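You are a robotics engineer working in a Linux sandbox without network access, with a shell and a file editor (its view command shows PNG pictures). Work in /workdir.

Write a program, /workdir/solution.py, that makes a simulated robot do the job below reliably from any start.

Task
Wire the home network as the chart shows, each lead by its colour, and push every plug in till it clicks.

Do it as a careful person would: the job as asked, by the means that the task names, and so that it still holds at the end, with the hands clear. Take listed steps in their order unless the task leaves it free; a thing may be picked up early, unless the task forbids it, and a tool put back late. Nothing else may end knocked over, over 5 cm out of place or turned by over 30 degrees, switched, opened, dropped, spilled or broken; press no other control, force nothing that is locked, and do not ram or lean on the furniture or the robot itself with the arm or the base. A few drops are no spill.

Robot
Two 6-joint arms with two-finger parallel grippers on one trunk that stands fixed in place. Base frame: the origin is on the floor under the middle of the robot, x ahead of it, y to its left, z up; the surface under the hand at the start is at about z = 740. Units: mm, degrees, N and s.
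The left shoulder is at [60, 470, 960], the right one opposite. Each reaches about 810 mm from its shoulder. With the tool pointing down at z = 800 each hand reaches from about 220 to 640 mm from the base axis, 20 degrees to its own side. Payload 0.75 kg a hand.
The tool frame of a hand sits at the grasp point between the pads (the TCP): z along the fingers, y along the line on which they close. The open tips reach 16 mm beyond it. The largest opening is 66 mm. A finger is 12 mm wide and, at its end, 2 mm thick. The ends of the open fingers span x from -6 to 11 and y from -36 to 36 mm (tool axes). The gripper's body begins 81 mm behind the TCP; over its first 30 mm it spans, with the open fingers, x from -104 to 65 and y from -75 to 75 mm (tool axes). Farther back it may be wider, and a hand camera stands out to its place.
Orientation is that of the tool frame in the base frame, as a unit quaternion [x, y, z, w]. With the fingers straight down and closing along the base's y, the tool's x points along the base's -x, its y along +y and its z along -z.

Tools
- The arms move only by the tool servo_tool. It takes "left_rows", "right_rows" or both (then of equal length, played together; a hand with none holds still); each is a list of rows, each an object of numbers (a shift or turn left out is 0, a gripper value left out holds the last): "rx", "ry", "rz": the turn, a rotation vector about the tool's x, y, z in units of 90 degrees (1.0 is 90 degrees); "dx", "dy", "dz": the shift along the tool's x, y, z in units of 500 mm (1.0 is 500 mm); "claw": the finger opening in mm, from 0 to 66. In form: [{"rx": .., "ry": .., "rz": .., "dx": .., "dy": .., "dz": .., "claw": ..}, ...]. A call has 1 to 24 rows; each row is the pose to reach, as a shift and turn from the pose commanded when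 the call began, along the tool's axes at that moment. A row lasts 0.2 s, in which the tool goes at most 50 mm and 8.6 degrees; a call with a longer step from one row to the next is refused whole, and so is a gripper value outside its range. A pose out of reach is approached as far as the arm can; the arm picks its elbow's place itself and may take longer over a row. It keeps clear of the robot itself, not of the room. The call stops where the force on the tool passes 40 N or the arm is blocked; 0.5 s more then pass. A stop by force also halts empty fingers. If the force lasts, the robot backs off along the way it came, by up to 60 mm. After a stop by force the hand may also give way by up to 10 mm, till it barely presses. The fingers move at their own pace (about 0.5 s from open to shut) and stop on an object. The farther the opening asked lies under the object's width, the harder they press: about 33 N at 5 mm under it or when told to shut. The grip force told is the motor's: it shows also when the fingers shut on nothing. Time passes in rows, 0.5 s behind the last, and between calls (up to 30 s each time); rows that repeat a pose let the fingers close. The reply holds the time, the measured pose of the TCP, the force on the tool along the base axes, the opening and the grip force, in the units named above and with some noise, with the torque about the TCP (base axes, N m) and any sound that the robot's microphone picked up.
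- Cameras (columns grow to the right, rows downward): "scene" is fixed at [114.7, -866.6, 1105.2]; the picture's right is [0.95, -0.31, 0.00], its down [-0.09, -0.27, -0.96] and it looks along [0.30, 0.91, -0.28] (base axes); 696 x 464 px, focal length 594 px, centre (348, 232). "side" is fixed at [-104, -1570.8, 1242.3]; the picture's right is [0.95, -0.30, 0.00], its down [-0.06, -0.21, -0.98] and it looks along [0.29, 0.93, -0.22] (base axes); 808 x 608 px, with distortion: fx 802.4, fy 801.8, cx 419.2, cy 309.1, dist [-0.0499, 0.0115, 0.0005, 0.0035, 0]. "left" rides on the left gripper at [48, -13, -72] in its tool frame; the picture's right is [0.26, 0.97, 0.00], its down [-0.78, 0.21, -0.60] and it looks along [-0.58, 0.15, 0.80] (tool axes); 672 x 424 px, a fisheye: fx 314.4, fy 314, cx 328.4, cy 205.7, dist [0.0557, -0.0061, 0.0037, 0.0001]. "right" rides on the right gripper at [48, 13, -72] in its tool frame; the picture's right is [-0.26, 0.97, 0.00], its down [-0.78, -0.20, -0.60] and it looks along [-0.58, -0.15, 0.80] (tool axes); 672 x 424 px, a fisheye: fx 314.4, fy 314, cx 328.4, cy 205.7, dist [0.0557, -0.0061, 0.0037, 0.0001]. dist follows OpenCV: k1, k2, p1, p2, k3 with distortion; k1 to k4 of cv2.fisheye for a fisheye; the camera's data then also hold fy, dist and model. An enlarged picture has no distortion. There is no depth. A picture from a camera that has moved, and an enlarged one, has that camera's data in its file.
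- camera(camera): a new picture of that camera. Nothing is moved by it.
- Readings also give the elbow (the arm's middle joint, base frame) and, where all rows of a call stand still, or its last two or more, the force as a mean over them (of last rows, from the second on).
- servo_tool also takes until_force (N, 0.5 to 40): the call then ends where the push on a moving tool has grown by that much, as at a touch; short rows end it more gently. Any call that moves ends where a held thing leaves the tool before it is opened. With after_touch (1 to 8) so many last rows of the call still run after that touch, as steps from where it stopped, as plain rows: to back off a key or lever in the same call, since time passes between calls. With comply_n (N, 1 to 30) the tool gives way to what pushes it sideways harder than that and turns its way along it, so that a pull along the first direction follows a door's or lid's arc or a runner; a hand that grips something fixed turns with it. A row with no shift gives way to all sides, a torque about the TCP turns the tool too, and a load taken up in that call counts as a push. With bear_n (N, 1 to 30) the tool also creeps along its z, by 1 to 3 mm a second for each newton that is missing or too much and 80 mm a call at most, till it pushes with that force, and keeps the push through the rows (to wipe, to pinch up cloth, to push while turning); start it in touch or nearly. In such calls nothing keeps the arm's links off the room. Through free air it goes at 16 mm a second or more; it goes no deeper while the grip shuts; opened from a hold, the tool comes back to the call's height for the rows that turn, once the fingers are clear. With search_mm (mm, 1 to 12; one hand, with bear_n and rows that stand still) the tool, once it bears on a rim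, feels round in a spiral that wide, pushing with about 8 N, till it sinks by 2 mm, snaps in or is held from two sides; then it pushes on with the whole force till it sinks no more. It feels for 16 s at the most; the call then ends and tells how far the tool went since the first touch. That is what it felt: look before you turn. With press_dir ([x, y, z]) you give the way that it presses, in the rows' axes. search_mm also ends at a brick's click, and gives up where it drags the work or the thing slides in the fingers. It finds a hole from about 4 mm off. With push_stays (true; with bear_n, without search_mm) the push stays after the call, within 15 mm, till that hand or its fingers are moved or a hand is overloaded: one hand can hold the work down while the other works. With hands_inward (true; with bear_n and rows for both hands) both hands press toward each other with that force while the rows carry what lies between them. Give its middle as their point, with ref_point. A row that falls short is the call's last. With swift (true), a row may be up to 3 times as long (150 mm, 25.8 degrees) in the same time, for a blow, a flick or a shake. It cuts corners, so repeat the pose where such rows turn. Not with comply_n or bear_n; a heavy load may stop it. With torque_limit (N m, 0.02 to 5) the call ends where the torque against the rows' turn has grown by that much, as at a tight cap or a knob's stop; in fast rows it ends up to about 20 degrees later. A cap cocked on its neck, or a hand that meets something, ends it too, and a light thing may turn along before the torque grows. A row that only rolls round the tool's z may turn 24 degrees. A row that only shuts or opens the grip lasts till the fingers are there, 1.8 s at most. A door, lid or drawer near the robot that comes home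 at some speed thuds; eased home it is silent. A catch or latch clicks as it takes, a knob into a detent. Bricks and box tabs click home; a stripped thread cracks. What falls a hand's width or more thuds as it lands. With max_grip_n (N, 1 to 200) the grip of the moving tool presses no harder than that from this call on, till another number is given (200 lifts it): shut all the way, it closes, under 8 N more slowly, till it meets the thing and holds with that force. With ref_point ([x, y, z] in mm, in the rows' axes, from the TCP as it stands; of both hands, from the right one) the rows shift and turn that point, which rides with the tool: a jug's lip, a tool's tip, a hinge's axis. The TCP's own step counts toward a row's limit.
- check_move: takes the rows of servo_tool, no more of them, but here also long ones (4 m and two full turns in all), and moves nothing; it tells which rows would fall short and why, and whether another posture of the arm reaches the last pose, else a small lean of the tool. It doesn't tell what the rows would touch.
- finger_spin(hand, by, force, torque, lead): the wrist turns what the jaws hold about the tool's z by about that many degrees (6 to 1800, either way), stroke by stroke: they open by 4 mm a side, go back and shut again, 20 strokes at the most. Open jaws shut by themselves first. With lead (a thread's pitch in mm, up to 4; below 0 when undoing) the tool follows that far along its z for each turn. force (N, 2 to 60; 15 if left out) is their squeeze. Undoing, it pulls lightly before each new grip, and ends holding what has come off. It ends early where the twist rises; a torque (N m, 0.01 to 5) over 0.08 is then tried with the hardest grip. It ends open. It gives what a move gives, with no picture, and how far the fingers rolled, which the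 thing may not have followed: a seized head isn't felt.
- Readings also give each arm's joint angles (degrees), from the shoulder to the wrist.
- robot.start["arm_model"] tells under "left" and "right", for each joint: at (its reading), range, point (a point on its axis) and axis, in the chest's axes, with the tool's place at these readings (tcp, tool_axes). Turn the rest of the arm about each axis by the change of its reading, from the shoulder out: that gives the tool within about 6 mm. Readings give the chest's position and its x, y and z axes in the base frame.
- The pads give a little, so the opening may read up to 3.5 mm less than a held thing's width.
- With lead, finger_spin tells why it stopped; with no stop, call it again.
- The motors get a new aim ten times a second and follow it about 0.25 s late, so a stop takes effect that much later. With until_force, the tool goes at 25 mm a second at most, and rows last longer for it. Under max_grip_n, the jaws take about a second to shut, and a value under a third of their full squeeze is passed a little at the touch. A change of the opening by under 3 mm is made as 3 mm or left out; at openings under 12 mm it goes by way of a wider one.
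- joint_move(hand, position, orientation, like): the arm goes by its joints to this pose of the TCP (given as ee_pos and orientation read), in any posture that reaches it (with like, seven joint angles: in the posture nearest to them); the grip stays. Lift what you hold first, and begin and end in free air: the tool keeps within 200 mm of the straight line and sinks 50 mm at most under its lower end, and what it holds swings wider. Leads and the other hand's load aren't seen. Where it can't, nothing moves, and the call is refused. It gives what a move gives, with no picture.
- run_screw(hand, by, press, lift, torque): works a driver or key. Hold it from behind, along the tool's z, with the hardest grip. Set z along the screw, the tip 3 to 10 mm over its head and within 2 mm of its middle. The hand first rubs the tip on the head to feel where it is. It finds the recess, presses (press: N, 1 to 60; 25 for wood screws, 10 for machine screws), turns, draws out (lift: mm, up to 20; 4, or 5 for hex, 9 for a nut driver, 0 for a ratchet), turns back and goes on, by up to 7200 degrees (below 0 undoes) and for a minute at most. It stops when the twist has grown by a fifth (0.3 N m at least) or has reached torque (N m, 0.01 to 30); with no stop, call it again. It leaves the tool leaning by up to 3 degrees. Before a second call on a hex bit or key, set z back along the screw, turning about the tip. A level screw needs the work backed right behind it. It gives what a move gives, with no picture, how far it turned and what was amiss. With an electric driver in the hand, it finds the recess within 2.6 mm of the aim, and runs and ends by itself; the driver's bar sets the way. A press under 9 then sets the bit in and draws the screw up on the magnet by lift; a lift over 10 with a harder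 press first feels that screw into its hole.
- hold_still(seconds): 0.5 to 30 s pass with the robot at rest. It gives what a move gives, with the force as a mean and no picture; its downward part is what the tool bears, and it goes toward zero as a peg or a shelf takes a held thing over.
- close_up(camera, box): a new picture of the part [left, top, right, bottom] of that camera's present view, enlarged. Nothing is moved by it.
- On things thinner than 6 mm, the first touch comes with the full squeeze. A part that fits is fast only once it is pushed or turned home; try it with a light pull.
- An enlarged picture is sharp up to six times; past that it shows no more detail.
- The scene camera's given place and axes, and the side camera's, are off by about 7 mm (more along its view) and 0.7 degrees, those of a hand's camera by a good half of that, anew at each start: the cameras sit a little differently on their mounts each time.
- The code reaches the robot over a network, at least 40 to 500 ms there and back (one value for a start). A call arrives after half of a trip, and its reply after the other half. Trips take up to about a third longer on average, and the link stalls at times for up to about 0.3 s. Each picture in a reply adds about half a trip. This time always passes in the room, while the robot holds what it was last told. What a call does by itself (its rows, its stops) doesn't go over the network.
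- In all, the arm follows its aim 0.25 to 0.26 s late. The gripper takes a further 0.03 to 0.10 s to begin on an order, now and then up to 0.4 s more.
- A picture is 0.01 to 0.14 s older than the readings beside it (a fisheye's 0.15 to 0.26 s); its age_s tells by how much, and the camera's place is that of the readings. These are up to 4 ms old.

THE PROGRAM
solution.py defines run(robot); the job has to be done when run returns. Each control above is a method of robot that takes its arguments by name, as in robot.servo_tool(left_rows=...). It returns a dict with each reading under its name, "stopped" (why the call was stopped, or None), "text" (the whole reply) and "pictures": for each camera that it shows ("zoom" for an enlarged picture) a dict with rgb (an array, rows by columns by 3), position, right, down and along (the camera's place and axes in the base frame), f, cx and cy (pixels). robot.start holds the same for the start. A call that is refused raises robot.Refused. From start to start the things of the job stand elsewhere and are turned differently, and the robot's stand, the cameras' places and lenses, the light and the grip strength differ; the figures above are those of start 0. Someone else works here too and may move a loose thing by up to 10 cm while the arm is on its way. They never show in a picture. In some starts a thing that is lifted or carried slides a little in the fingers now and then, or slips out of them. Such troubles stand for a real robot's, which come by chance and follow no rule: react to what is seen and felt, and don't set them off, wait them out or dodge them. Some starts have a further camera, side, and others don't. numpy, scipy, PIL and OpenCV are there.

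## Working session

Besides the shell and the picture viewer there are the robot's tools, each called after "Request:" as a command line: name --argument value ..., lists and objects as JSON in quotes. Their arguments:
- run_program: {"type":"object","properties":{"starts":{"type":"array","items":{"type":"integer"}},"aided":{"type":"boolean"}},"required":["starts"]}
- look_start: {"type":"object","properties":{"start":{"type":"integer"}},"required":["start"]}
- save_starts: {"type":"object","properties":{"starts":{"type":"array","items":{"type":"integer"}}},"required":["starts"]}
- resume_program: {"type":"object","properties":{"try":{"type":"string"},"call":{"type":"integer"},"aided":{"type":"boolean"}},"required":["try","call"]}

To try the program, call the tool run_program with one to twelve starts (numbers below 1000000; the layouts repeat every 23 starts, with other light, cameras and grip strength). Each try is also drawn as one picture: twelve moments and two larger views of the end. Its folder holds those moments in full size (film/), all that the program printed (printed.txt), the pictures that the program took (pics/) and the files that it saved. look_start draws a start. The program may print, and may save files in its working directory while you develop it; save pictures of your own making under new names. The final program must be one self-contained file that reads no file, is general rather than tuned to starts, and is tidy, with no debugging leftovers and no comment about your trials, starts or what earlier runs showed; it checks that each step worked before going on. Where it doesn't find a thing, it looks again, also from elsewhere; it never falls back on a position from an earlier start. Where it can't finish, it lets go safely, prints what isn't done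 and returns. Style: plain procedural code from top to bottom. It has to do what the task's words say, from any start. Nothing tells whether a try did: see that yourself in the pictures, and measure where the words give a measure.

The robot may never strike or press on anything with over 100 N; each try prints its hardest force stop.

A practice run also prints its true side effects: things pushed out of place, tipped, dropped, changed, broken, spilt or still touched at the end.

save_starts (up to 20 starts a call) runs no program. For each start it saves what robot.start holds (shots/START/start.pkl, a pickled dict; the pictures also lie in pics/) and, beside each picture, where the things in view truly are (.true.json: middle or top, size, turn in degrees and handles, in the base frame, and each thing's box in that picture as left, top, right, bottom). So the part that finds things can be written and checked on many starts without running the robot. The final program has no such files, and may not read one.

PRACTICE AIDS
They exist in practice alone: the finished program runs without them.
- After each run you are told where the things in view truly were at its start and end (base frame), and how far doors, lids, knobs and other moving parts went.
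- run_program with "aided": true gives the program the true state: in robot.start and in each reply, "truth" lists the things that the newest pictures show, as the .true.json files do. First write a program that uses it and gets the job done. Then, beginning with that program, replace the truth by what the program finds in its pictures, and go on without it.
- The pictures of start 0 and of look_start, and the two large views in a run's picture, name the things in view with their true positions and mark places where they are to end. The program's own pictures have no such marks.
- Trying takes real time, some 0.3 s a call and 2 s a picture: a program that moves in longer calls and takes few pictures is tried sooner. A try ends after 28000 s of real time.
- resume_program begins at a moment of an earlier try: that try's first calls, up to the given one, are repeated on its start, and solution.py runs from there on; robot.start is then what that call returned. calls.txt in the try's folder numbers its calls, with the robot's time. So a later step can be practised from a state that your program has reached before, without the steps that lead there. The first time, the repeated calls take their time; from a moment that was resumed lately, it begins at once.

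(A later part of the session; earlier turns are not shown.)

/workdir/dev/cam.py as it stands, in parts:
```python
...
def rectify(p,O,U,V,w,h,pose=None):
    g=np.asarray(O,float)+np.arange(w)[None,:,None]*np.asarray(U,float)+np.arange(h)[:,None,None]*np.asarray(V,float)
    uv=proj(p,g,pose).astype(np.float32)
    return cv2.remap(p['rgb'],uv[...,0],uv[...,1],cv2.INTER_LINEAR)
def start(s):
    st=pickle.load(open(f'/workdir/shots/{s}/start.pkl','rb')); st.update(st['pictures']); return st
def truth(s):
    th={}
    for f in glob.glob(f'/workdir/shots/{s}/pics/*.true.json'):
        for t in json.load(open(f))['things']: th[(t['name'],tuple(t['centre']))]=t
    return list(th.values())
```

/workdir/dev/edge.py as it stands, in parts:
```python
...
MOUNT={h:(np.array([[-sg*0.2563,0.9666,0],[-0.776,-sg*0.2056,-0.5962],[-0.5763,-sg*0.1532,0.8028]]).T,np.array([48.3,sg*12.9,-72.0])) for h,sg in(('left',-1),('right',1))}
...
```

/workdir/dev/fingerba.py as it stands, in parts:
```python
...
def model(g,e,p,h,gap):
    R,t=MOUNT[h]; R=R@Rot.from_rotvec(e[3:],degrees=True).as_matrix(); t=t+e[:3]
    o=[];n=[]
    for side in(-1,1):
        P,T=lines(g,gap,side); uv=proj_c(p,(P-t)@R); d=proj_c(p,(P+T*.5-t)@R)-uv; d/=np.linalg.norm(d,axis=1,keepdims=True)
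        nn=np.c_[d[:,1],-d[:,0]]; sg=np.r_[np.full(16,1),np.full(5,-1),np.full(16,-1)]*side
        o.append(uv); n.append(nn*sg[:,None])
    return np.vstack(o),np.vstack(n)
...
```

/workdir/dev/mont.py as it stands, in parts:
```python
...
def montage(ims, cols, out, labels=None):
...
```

View /workdir/viz/a.png

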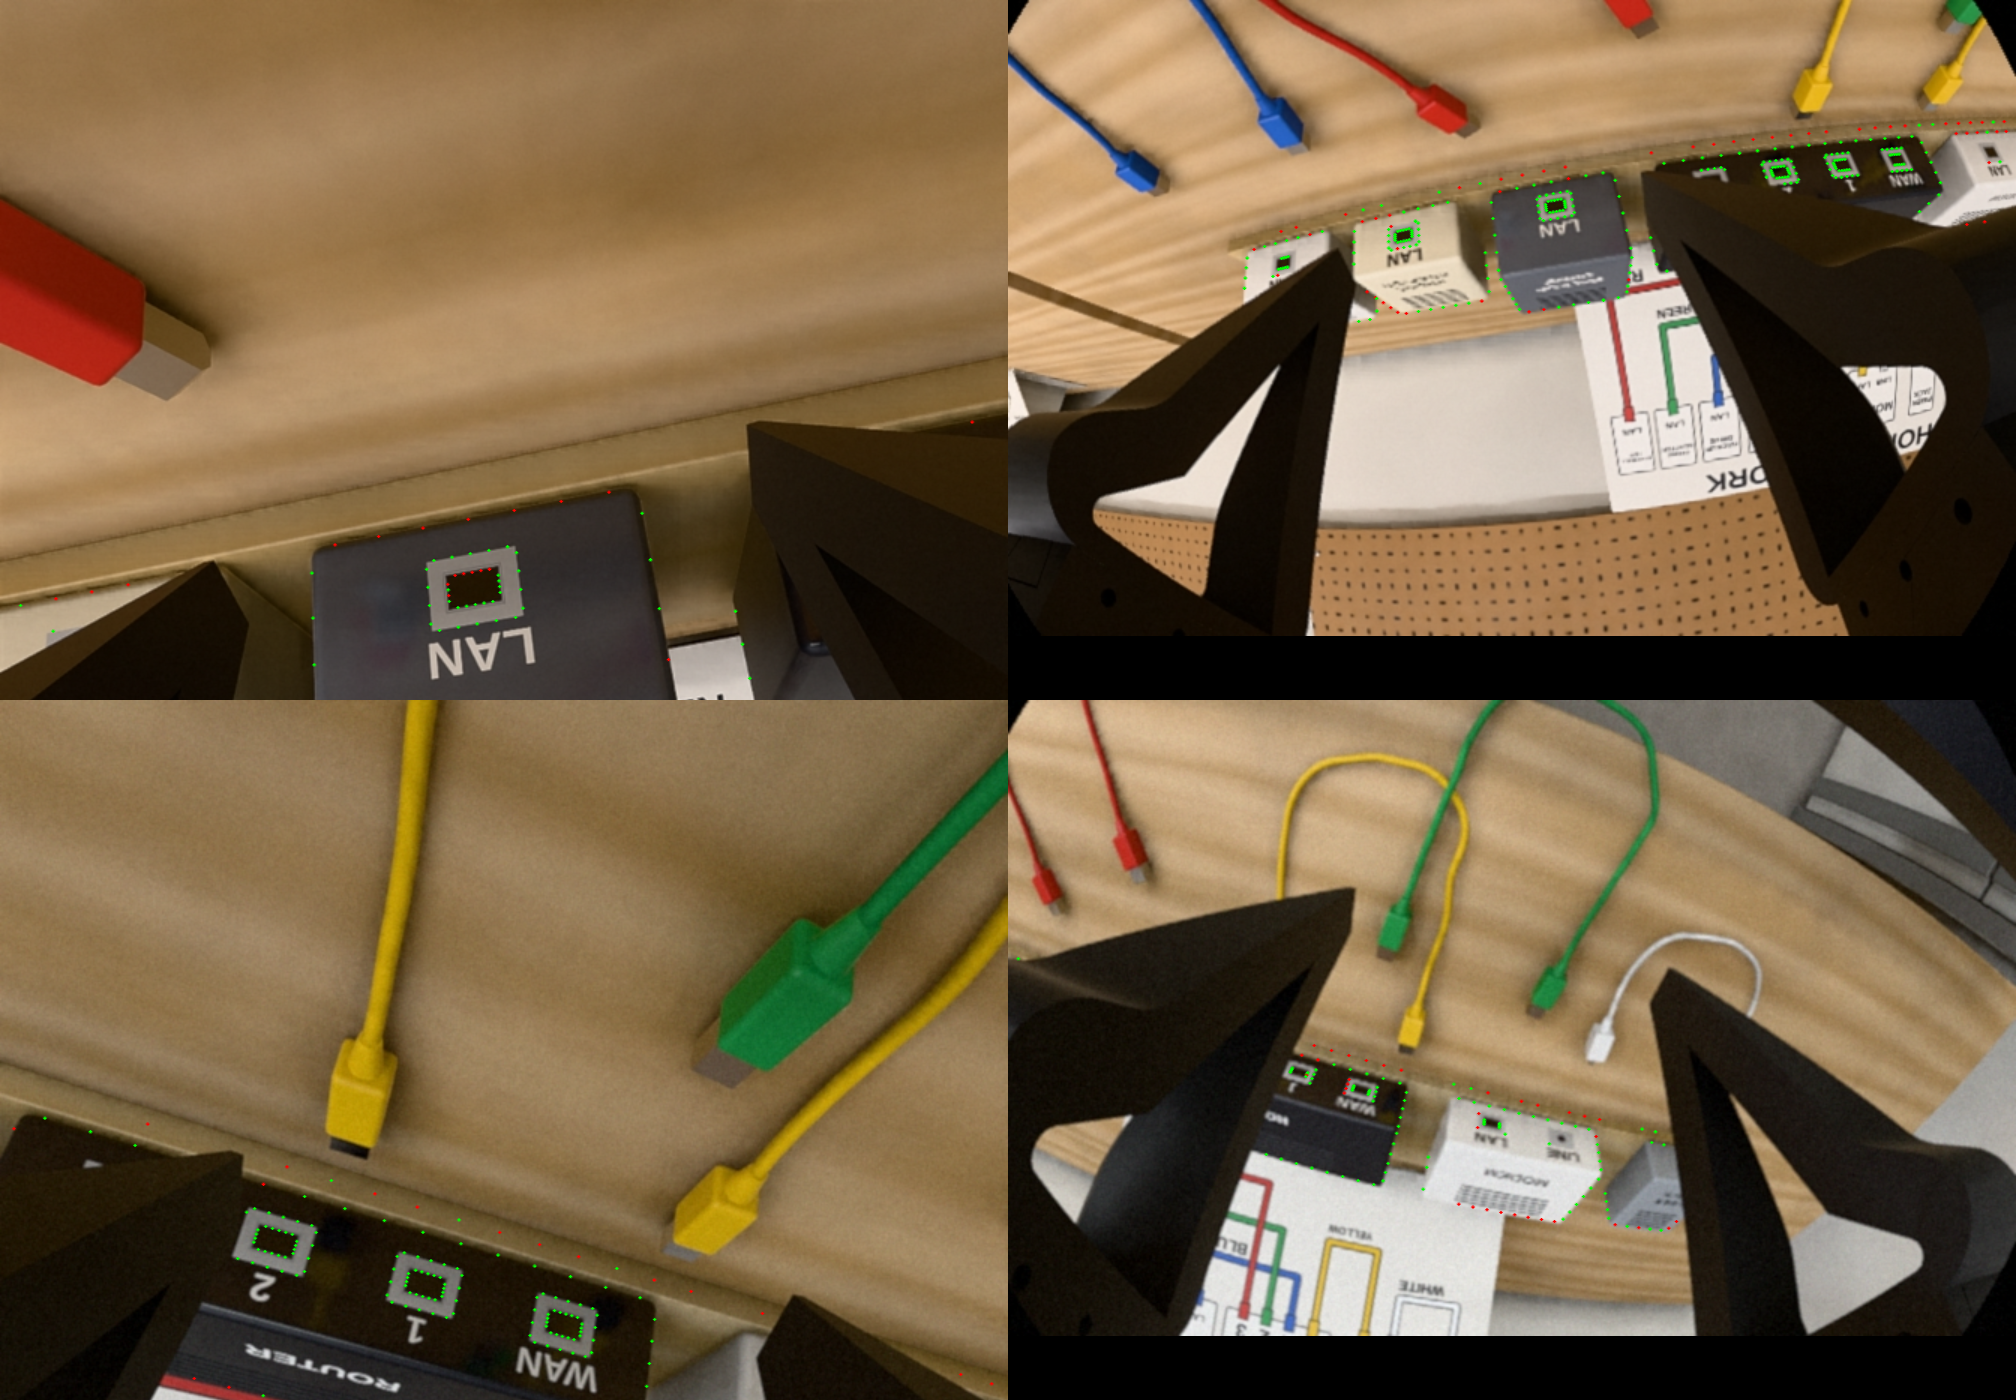

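```bash
cd /workdir; cat > dev/kin.py <<'E'
from cam import *
def fk(model,q,frames=False):
    R=np.eye(3); t=np.zeros(3); A=[];P=[]
    for at,pt,ax,a in zip(model['at'],model['point'],model['axis'],q):
        ax=np.array(ax,float); pt=np.array(pt,float)
        if not ax.any(): continue
        ax/=np.linalg.norm(ax); A.append(R@ax); P.append(R@pt+t)
        Ri=Rot.from_rotvec(ax*(a-at),degrees=True).as_matrix(); t=R@(pt-Ri@pt)+t; R=R@Ri
    Rt=R@np.array(model['tool_axes']).T; p=R@np.array(model['tcp'])+t+[0,0,960]
    return (Rt,p,np.array(A),np.array(P)+[0,0,960]) if frames else (Rt,p)
E
python3 - <<'E'
import sys; sys.path.insert(0,'dev')
from row import *; from kin import *
g,data=pickle.load(open('dev/rowba.pkl','rb'))
for st in (0,1,3,6):
  s0=start(st)
  for d in data:
    p=d['p']
    if d['st']!=st or p['zoom']: continue
    h=p['cam']; R,t=d['pose']; Rm,tm=MOUNT[h]; Rm=Rm@Rot.from_rotvec(d['E'][3:],degrees=True).as_matrix(); tm=tm+d['E'][:3]
    Rt=R@Rm.T; pt=t-Rt@tm+d['O']
    Rr=Rot.from_quat(p['read'][h+'_orientation']).as_matrix(); pr=np.array(p['read'][h+'_ee_pos']); q=p['read'][h+'_joint angles']
    Rf,pf,A,P=fk(s0['arm_model'][h],q,True)
    e=np.r_[pt-pr-[12,-5,0],Rot.from_matrix(Rt@Rr.T).as_rotvec(degrees=True)]
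    J=np.r_[np.cross(A,pf-P).T*np.pi/180,A.T]
    print(st,h[0],d['n'],np.round(pr),np.round(e,1),'dq',np.round(np.linalg.solve(J,e),1),'fk',np.round(pf-pr,1))
E
```

```text
0 r 4 [ 478. -150.  802.] [ 3.7 -6.7 -1.  -2.4 -0.1  0.5] dq [-0.4  0.4 -0.4 -0.3  1.4 -1.9] fk [-0.4 -0.5 -0.7]
0 r 4 [ 429. -120.  821.] [ 3.9 -6.5 -1.  -2.5 -0.3  0.5] dq [-0.3  0.4 -0.4 -0.5  1.6 -1.7] fk [-0.1  0.4  0.1]
0 r 4 [470. -51. 801.] [ 4.2 -6.5 -2.2 -2.5 -0.2  0.6] dq [-0.4  0.6 -0.6 -0.5  1.5 -1.9] fk [0.3 0.1 0.5]
0 r 5 [429.  -0. 834.] [ 4.5 -6.1 -3.1 -2.5 -0.4  0.4] dq [-0.3  0.7 -0.6 -0.8  1.5 -1.5] fk [-0.   0.2  0.3]
0 r 4 [359.   0. 850.] [ 4.8 -6.  -3.1 -2.6 -0.7  0.5] dq [-0.3  0.7 -0.4 -1.   1.5 -1.4] fk [-0.2 -0.2 -0.2]
0 r 7 [ 329. -150.  896.] [ 2.6 -5.5 -2.3 -2.7 -1.1  0.3] dq [ 0.2  0.7  0.  -1.8  1.7 -0. ] fk [-0.2 -0.3 -0.3]
0 r 3 [ 298. -151.  947.] [ 0.7 -2.7 -0.4 -2.3  0.3  0.9] dq [ 0.3  0.9 -1.2 -1.2  2.3 -0.3] fk [-0.2 -0.1  0.2]
0 l 4 [360.  51. 862.] [-1.2  5.5 -4.4 -2.   1.2  2.7] dq [-0.5 -0.5  1.4  1.  -1.1  2.8] fk [ 0.  -0.1  0.3]
0 l 3 [429.  51. 832.] [-0.4  5.8 -3.9 -2.3  1.1  2.5] dq [-0.7 -0.6  1.5  1.1 -1.4  2.5] fk [-0.   0.3 -0.3]
0 l 3 [481.  97. 805.] [ 0.1  6.1 -2.6 -2.3  1.   2.9] dq [-0.8 -0.5  1.1  1.2 -1.   2.4] fk [-0.2  0.3  0.1]
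0 l 3 [428. 168. 825.] [-0.7  6.4 -2.2 -2.3  1.1  3.1] dq [-0.9 -0.5  0.9  1.6 -0.9  2. ] fk [-0.1  0.1  0.4]
0 l 6 [328. 202. 895.] [-3.3  4.6 -4.  -1.9  0.8  3.2] dq [-0.2 -0.3  0.9  0.8 -0.4  3.3] fk [ 0.1 -0.   0.4]
0 l 4 [299. 152. 951.] [-4.4 -0.8 -3.7 -1.8  0.5  3. ] dq [-0.2 -0.9  1.9  1.6 -2.2  2.3] fk [ 0.3  0.2 -0.2]
1 r 6 [340. -62. 901.] [ 4.3 -0.1  1.  -3.  -1.3  2.1] dq [ 0.2  1.  -1.4 -1.6  1.9 -2.3] fk [-0.3  0.4  0.2]
1 r 6 [ 340. -330.  899.] [-0.6 -1.6 -0.6 -3.4 -1.   2.4] dq [ 1.5  0.4  0.2 -4.4  1.4  1.4] fk [0.1 0.3 0.1]
1 r 3 [ 418. -301.  832.] [ 3.3 -0.3  0.9 -3.3 -1.6  2.4] dq [ 1.   0.8 -0.1 -4.5  1.8  1.4] fk [ 0.  -0.2  0.1]
1 r 7 [399. -38. 822.] [ 4.8  0.7  1.7 -3.2 -1.4  2. ] dq [ 0.1  0.9 -1.4 -1.3  1.8 -2.8] fk [ 0.1 -0.  -0. ]
1 r 4 [ 468. -102.  803.] [ 4.5  0.4  1.5 -3.3 -1.   2.1] dq [ 0.2  0.8 -1.4 -0.8  1.8 -3.3] fk [-0.5  0.  -0.4]
1 r 4 [ 478. -220.  803.] [ 4.  -0.3  0.8 -3.4 -0.7  2.3] dq [ 0.4  0.7 -1.1 -0.9  1.9 -2.9] fk [-0.  -0.4  0.2]
1 l 4 [330. 199. 918.] [ 2.3  2.2 -1.   1.3 -1.5  2.6] dq [ 0.9  0.7 -0.3 -3.2  1.2  5. ] fk [ 0.2 -0.3 -0. ]
1 l 4 [339.  62. 900.] [ 3.8  2.1 -0.9  0.  -2.2  2.6] dq [ 0.4  0.6  0.  -3.   0.8  4.6] fk [-0.3 -0.2  0.5]
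1 l 3 [339. 328. 899.] [ 2.5  2.9 -0.6  0.4 -1.   2.2] dq [ 0.5  0.5  0.1 -3.7  0.7  5.5] fk [-0.1  0.4 -0.1]
1 l 4 [399.  41. 823.] [ 4.3  0.6  1.1 -0.6 -2.   1.9] dq [ 0.2  0.6 -0.4 -2.7  1.1  3.9] fk [-0.6 -0.3  0.1]
1 l 3 [472. 100. 809.] [ 4.1 -0.1  1.  -0.3 -1.4  2. ] dq [ 0.2  0.7 -0.9 -1.9  1.4  3.4] fk [-0.1 -0.   0.2]
3 r 4 [ 330. -199.  918.] [-5.7 -2.2 -0.7  0.7  1.9 -0.6] dq [-0.5 -0.6  0.5  2.6  0.4 -1.3] fk [-0.4 -0.1 -0.4]
3 r 4 [339. -61. 900.] [-1.7 -5.9 -3.2  0.1  2.4 -0.5] dq [-0.9 -0.5  0.7  2.9 -0.2 -1.9] fk [ 0.2 -0.3 -0.4]
3 r 4 [ 340. -326.  897.] [-7.2 -5.8 -2.4  0.8  0.7 -1.3] dq [-0.4 -1.2  1.6  1.1 -0.2  0.3] fk [-0.1 -0.2 -0.4]
3 r 3 [399. -40. 822.] [ 1.  -9.6 -3.7 -0.2  2.3 -1.1] dq [-1.1 -0.6  0.8  3.  -0.3 -2.1] fk [0.1 0.1 0.3]
3 r 4 [469. -99. 808.] [  0.6 -10.4  -3.    0.1   2.3  -1.2] dq [-1.2 -0.6  0.7  3.5 -0.4 -2.7] fk [-0.6 -0.1 -0.2]
3 l 3 [331. 200. 917.] [ 2.   5.1  4.5 -1.2  2.7  2.3] dq [-2.1 -0.5 -1.   4.2  1.6 -2.5] fk [-0.2  0.3 -0.5]
3 l 5 [341.  63. 903.] [ 0.6  7.7 -3.4 -1.   1.1  2. ] dq [-0.8 -0.7  1.5  1.1 -0.8  1.2] fk [-0.2  0.   0.1]
3 l 4 [341. 328. 900.] [-0.4  4.2 -0.1 -1.1  1.3  2.9] dq [-1.1 -0.1 -0.4  3.   0.9 -0.6] fk [-0.1  0.2  0.1]
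3 l 4 [400.  42. 822.] [ 3.   8.8 -2.6 -0.9  1.   2.4] dq [-0.9 -0.4  0.9  1.1 -0.2  1.2] fk [ 0.3  0.7 -0.4]
3 l 4 [471. 100. 808.] [ 3.   8.6 -2.1 -1.1  1.1  2.6] dq [-1.  -0.2  0.3  1.7  0.   0.7] fk [-0.1 -0.3  0. ]
6 r 4 [ 330. -200.  918.] [-2.6  2.9 -0.2 -1.9 -2.4  1.3] dq [ 2.2  0.2  0.3 -4.2  0.3  3.1] fk [-0.1 -0.  -0.3]
6 r 6 [340. -61. 903.] [-0.3  4.6 -0.8 -1.4 -2.3  1.3] dq [ 1.2  0.9 -0.5 -3.1  0.5  1.2] fk [-0.4  0.2 -0.4]
6 r 4 [ 340. -329.  899.] [-4.4  1.2  0.8 -1.6 -1.9  1.8] dq [ 2.2 -0.8  1.4 -5.4  0.2  4.4] fk [-0.1  0.4  0.5]
6 r 3 [ 421. -181.  834.] [-4.   4.  -0.1 -1.4 -1.   2. ] dq [ 1.1  0.   0.2 -2.9  0.6  1.2] fk [0.4 0.2 0.4]
6 r 4 [401. -40. 823.] [-0.5  4.9 -0.1 -1.3 -1.8  1.8] dq [ 0.8  0.7 -0.5 -2.6  0.5  0.3] fk [0.2 0.4 0.2]
6 r 3 [ 469. -102.  804.] [-1.2  4.7  0.4 -1.4 -1.4  1.9] dq [ 0.8  0.4 -0.1 -2.5  0.3  0.3] fk [-0.3  0.3  0.3]
6 l 4 [333. 201. 916.] [ 4.2  2.3  1.   1.3 -0.6 -0.3] dq [-0.2  0.4 -0.6 -1.2  0.9 -0.2] fk [-0.1 -0.3  0.3]
6 l 8 [342.  63. 900.] [ 3.3  1.7  1.6  0.8 -1.4 -0.2] dq [ 0.1  0.1  0.  -1.8  0.4  0.6] fk [-0.3 -0.   0. ]
6 l 5 [341. 330. 901.] [ 2.5  0.4  0.6  1.5 -0.6 -0.1] dq [ 0.7  0.6 -0.5 -2.4  1.2  1.8] fk [-0.2  0.2  0.2]
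6 l 5 [420. 184. 833.] [ 4.5 -1.2 -0.   1.1 -0.6 -0.4] dq [ 0.1  0.7 -1.1 -0.1  0.9 -1. ] fk [-0.  -0.2  0.1]
6 l 7 [401.  41. 819.] [ 3.6 -0.8  3.3  0.6 -1.4 -0.3] dq [ 0.1  0.2 -0.5 -1.7  0.7  0.5] fk [-0.1 -0.3  0.6]
6 l 4 [471. 102. 804.] [ 3.9 -1.4  2.2  0.8 -1.1 -0.3] dq [ 0.1  0.4 -0.8 -1.3  0.8  0.1] fk [-0.2  0.3 -0.4]
```

```bash
cd /workdir; cat > dev/errmodel.py <<'E'
import sys; sys.path.insert(0,'dev')
from row import *; from kin import *
g,data=pickle.load(open('dev/rowba.pkl','rb'))
for mode in ['const','tool','joint','joint+tool','joint+toolp','joint+base']:
  allr=[]
  for st in (0,1,3,6,11,16,20):
    s0=start(st); A_=[];b=[]
    for d in data:
      p=d['p']
      if d['st']!=st or p['zoom'] or d['n']<4: continue
      h=p['cam']; R,t=d['pose']; Rm,tm=MOUNT[h]; Rm=Rm@Rot.from_rotvec(d['E'][3:],degrees=True).as_matrix(); tm=tm+d['E'][:3]
      Rt=R@Rm.T; pt=t-Rt@tm+d['O']
      Rr=Rot.from_quat(p['read'][h+'_orientation']).as_matrix(); pr=np.array(p['read'][h+'_ee_pos']); q=p['read'][h+'_joint angles']
      Rf,pf,A,P=fk(s0['arm_model'][h],q,True)
      e=np.r_[pt-pr-[12,-5,0],Rot.from_matrix(Rt@Rr.T).as_rotvec(degrees=True)]
      J=np.r_[np.cross(A,pf-P).T*np.pi/180,A.T]*[1,1,1,2,2,2]
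      T=np.block([[Rr*4,np.zeros((3,3))],[np.zeros((3,3)),Rr*3]]); C=np.diag([4,4,4,3,3,3.])
      Z=np.zeros((6,6))
      M={'const':np.c_[C,Z],'tool':np.c_[T,Z],'joint':np.c_[J,Z],'joint+tool':np.c_[J,T],'joint+toolp':np.c_[J,T*[1,1,1,0,0,0]],'joint+base':np.c_[J,C]}[mode]
      row=np.zeros((6,4)); row[:3,:3]=np.diag([10,10,3]); row[:3,3]=np.cross([0,0,1],pr-d['O'])*np.pi/180*1.; row[5,3]=1.
      A_.append(np.c_[row,M*(h=='left'),M*(h=='right')]); b.append(e)
    A_=np.vstack(A_); b=np.concatenate(b); w=np.tile([1/.7,1/.7,1/.7,1/.25,1/.25,1/.25],len(b)//6)
    x=np.linalg.solve((A_*w[:,None]).T@(A_*w[:,None])+np.eye(A_.shape[1]),(A_*w[:,None]).T@(b*w)); r=(b-A_@x).reshape(-1,6); allr.append(r)
    if mode=='joint+tool': print(st,x[:4]*[10,10,3,1],x[4:16],x[16:])
  print(mode,np.vstack(allr).std(0),len(np.vstack(allr)))
E
python3 dev/errmodel.py
```

```text
const [1.4  1.45 1.54 0.27 0.41 0.21] 58
tool [1.17 1.44 1.48 0.31 0.42 0.26] 58
joint [0.85 0.77 0.88 0.17 0.39 0.15] 58
0 [-3.5   4.5   0.59  0.53] [-0.47 -0.06  0.2   1.16 -0.3   0.18 -0.82  0.15  0.85  0.04 -0.28 -0.28] [-1.04  0.09  0.23  0.2   0.38 -0.34 -0.21  0.18  0.17  0.19 -0.31 -0.57]
1 [-0.7  -0.21  0.   -0.11] [-0.02  0.11 -0.06 -0.93  0.49  0.51  0.24 -0.58  0.43 -0.09 -0.21 -0.76] [-0.31 -0.32 -0.18 -0.77  0.29 -0.48  0.83  0.6   0.79  0.31  0.04 -0.68]
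3 [-0.82 -3.22  2.57 -0.44] [-0.9   0.38 -0.01  0.97  0.6   0.14 -0.25 -0.01 -0.12  0.35 -0.14 -0.23] [-1.42 -0.52  0.26  1.5  -0.48 -0.45  1.14 -0.14  0.61  0.23  0.07 -0.66]
6 [-4.3  -9.81  0.33 -0.99] [-0.51  0.03 -0.14 -0.85  0.55  0.14  0.02  0.26  0.31  0.05  0.02 -0.19] [ 0.08  0.47 -0.83 -1.19 -0.36 -0.19  0.72  1.21  0.85  0.25 -0.05 -0.32]
11 [-2.06 -3.31  4.44 -0.63] [ 0.05  1.03 -0.94 -0.4   0.44  0.58  0.2   0.21  0.18  0.08 -0.11 -0.76] [-0.5   0.77  0.   -0.02 -0.37  0.34  0.68  0.18 -0.03 -0.06 -0.16  0.5 ]
16 [-13.3    9.35   3.42   0.88] [-1.02  3.42 -2.21 -1.24 -0.63  0.39 -0.43  0.39 -2.33  0.39  0.49 -0.58] [-1.78 -0.32  0.59  0.59 -0.9  -0.33  0.15  0.05  0.98  0.17 -0.22 -0.44]
20 [-1.52  0.38  1.48 -0.63] [-0.65  0.25  0.07  0.05  0.15  0.39 -0.13  0.03  0.24 -0.18  0.07 -0.58] [-0.19  0.33 -0.52 -0.01  0.02 -0.07  0.48 -0.63  0.33  0.03 -0.09 -0.09]
joint+tool [0.54 0.66 0.64 0.16 0.25 0.16] 58
joint+toolp [0.53 0.78 0.71 0.17 0.31 0.15] 58
joint+base [0.59 0.67 0.63 0.12 0.21 0.16] 58
```

```bash
cd /workdir; cat > dev/plugba.py <<'E'
import sys; sys.path.insert(0,'dev')
from row import *; from mont import *
g,data=pickle.load(open('dev/rowba.pkl','rb'))
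out=[]
for d in data:
    if d['st']==0 and d['p']['zoom'] and d['i'] in(13,25,27,29,35,7):
        for z in (14.9,):
            c={13:(474,25),25:(474,25),27:(474,135),29:(474,135),35:(440,271),7:(443,-193)}[d['i']]
            O=np.array([c[0]-d['O'][0]+10+40,c[1]-d['O'][1]-4+20,z])
            im=rectify(d['p'],O,[0,-.1,0],[-.1,0,0],400,800,d['pose'])[:,:,::-1].copy()
            for k in range(0,800,50): cv2.line(im,(0,k),(400,k),(255,0,255),1)
            for k in range(0,400,50): cv2.line(im,(k,0),(k,800),(255,0,255),1)
            out.append(im); print(d['i'],d['pose'][1],O)
p=json.load(open('runs/003_start0/pics/026_zoom.json')); p['rgb']=cv2.imread('runs/003_start0/pics/026_zoom.png')
a=np.radians(-5); u=np.array([np.cos(a),np.sin(a),0]); v=np.array([-np.sin(a),np.cos(a),0])
im=rectify(p,np.array([409,-389,747])-v*7.5+u*40+[0,0,20],[0,0,-.1],-u*.1,400,800)
for k in range(0,800,50): cv2.line(im,(0,k),(400,k),(255,0,255),1)
for k in range(0,400,50): cv2.line(im,(k,0),(k,800),(255,0,255),1)
out.append(im)
montage(out,6,'viz/a.png')
for s in range(23): print(max([t for t in truth(s) if t['name']=='white lead'][0]['corners']),end=' ')
E
python3 dev/plugba.py
```

```text
7 [-123.03 -178.65   92.53] [ -44.  -207.    14.9]
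13 [-171.08  -27.11  121.71] [-13.   11.   14.9]
25 [-171.61    3.29  117.28] [-13.   11.   14.9]
27 [-119.81   50.01   91.09] [-13.  121.   14.9]
29 [-173.96  120.72  113.5 ] [-13.  121.   14.9]
35 [-273.86  151.91  183.16] [-47.  257.   14.9]
[527.0, 395.0, 773.0] [527.0, 345.0, 773.0] [527.0, 395.0, 773.0] [527.0, 395.0, 773.0] [527.0, 345.0, 773.0] [527.0, 345.0, 773.0] [527.0, 445.0, 773.0] [477.0, 395.0, 773.0] [527.0, 445.0, 773.0] [527.0, 395.0, 773.0] [527.0, 395.0, 773.0] [527.0, 495.0, 773.0] [477.0, 445.0, 773.0] [527.0, 395.0, 773.0] [527.0, 395.0, 773.0] [527.0, 395.0, 773.0] [527.0, 295.0, 773.0] [527.0, 445.0, 773.0] [477.0, 445.0, 773.0] [527.0, 395.0, 773.0] [527.0, 345.0, 773.0] [527.0, 395.0, 773.0] [527.0, 395.0, 773.0] 
```

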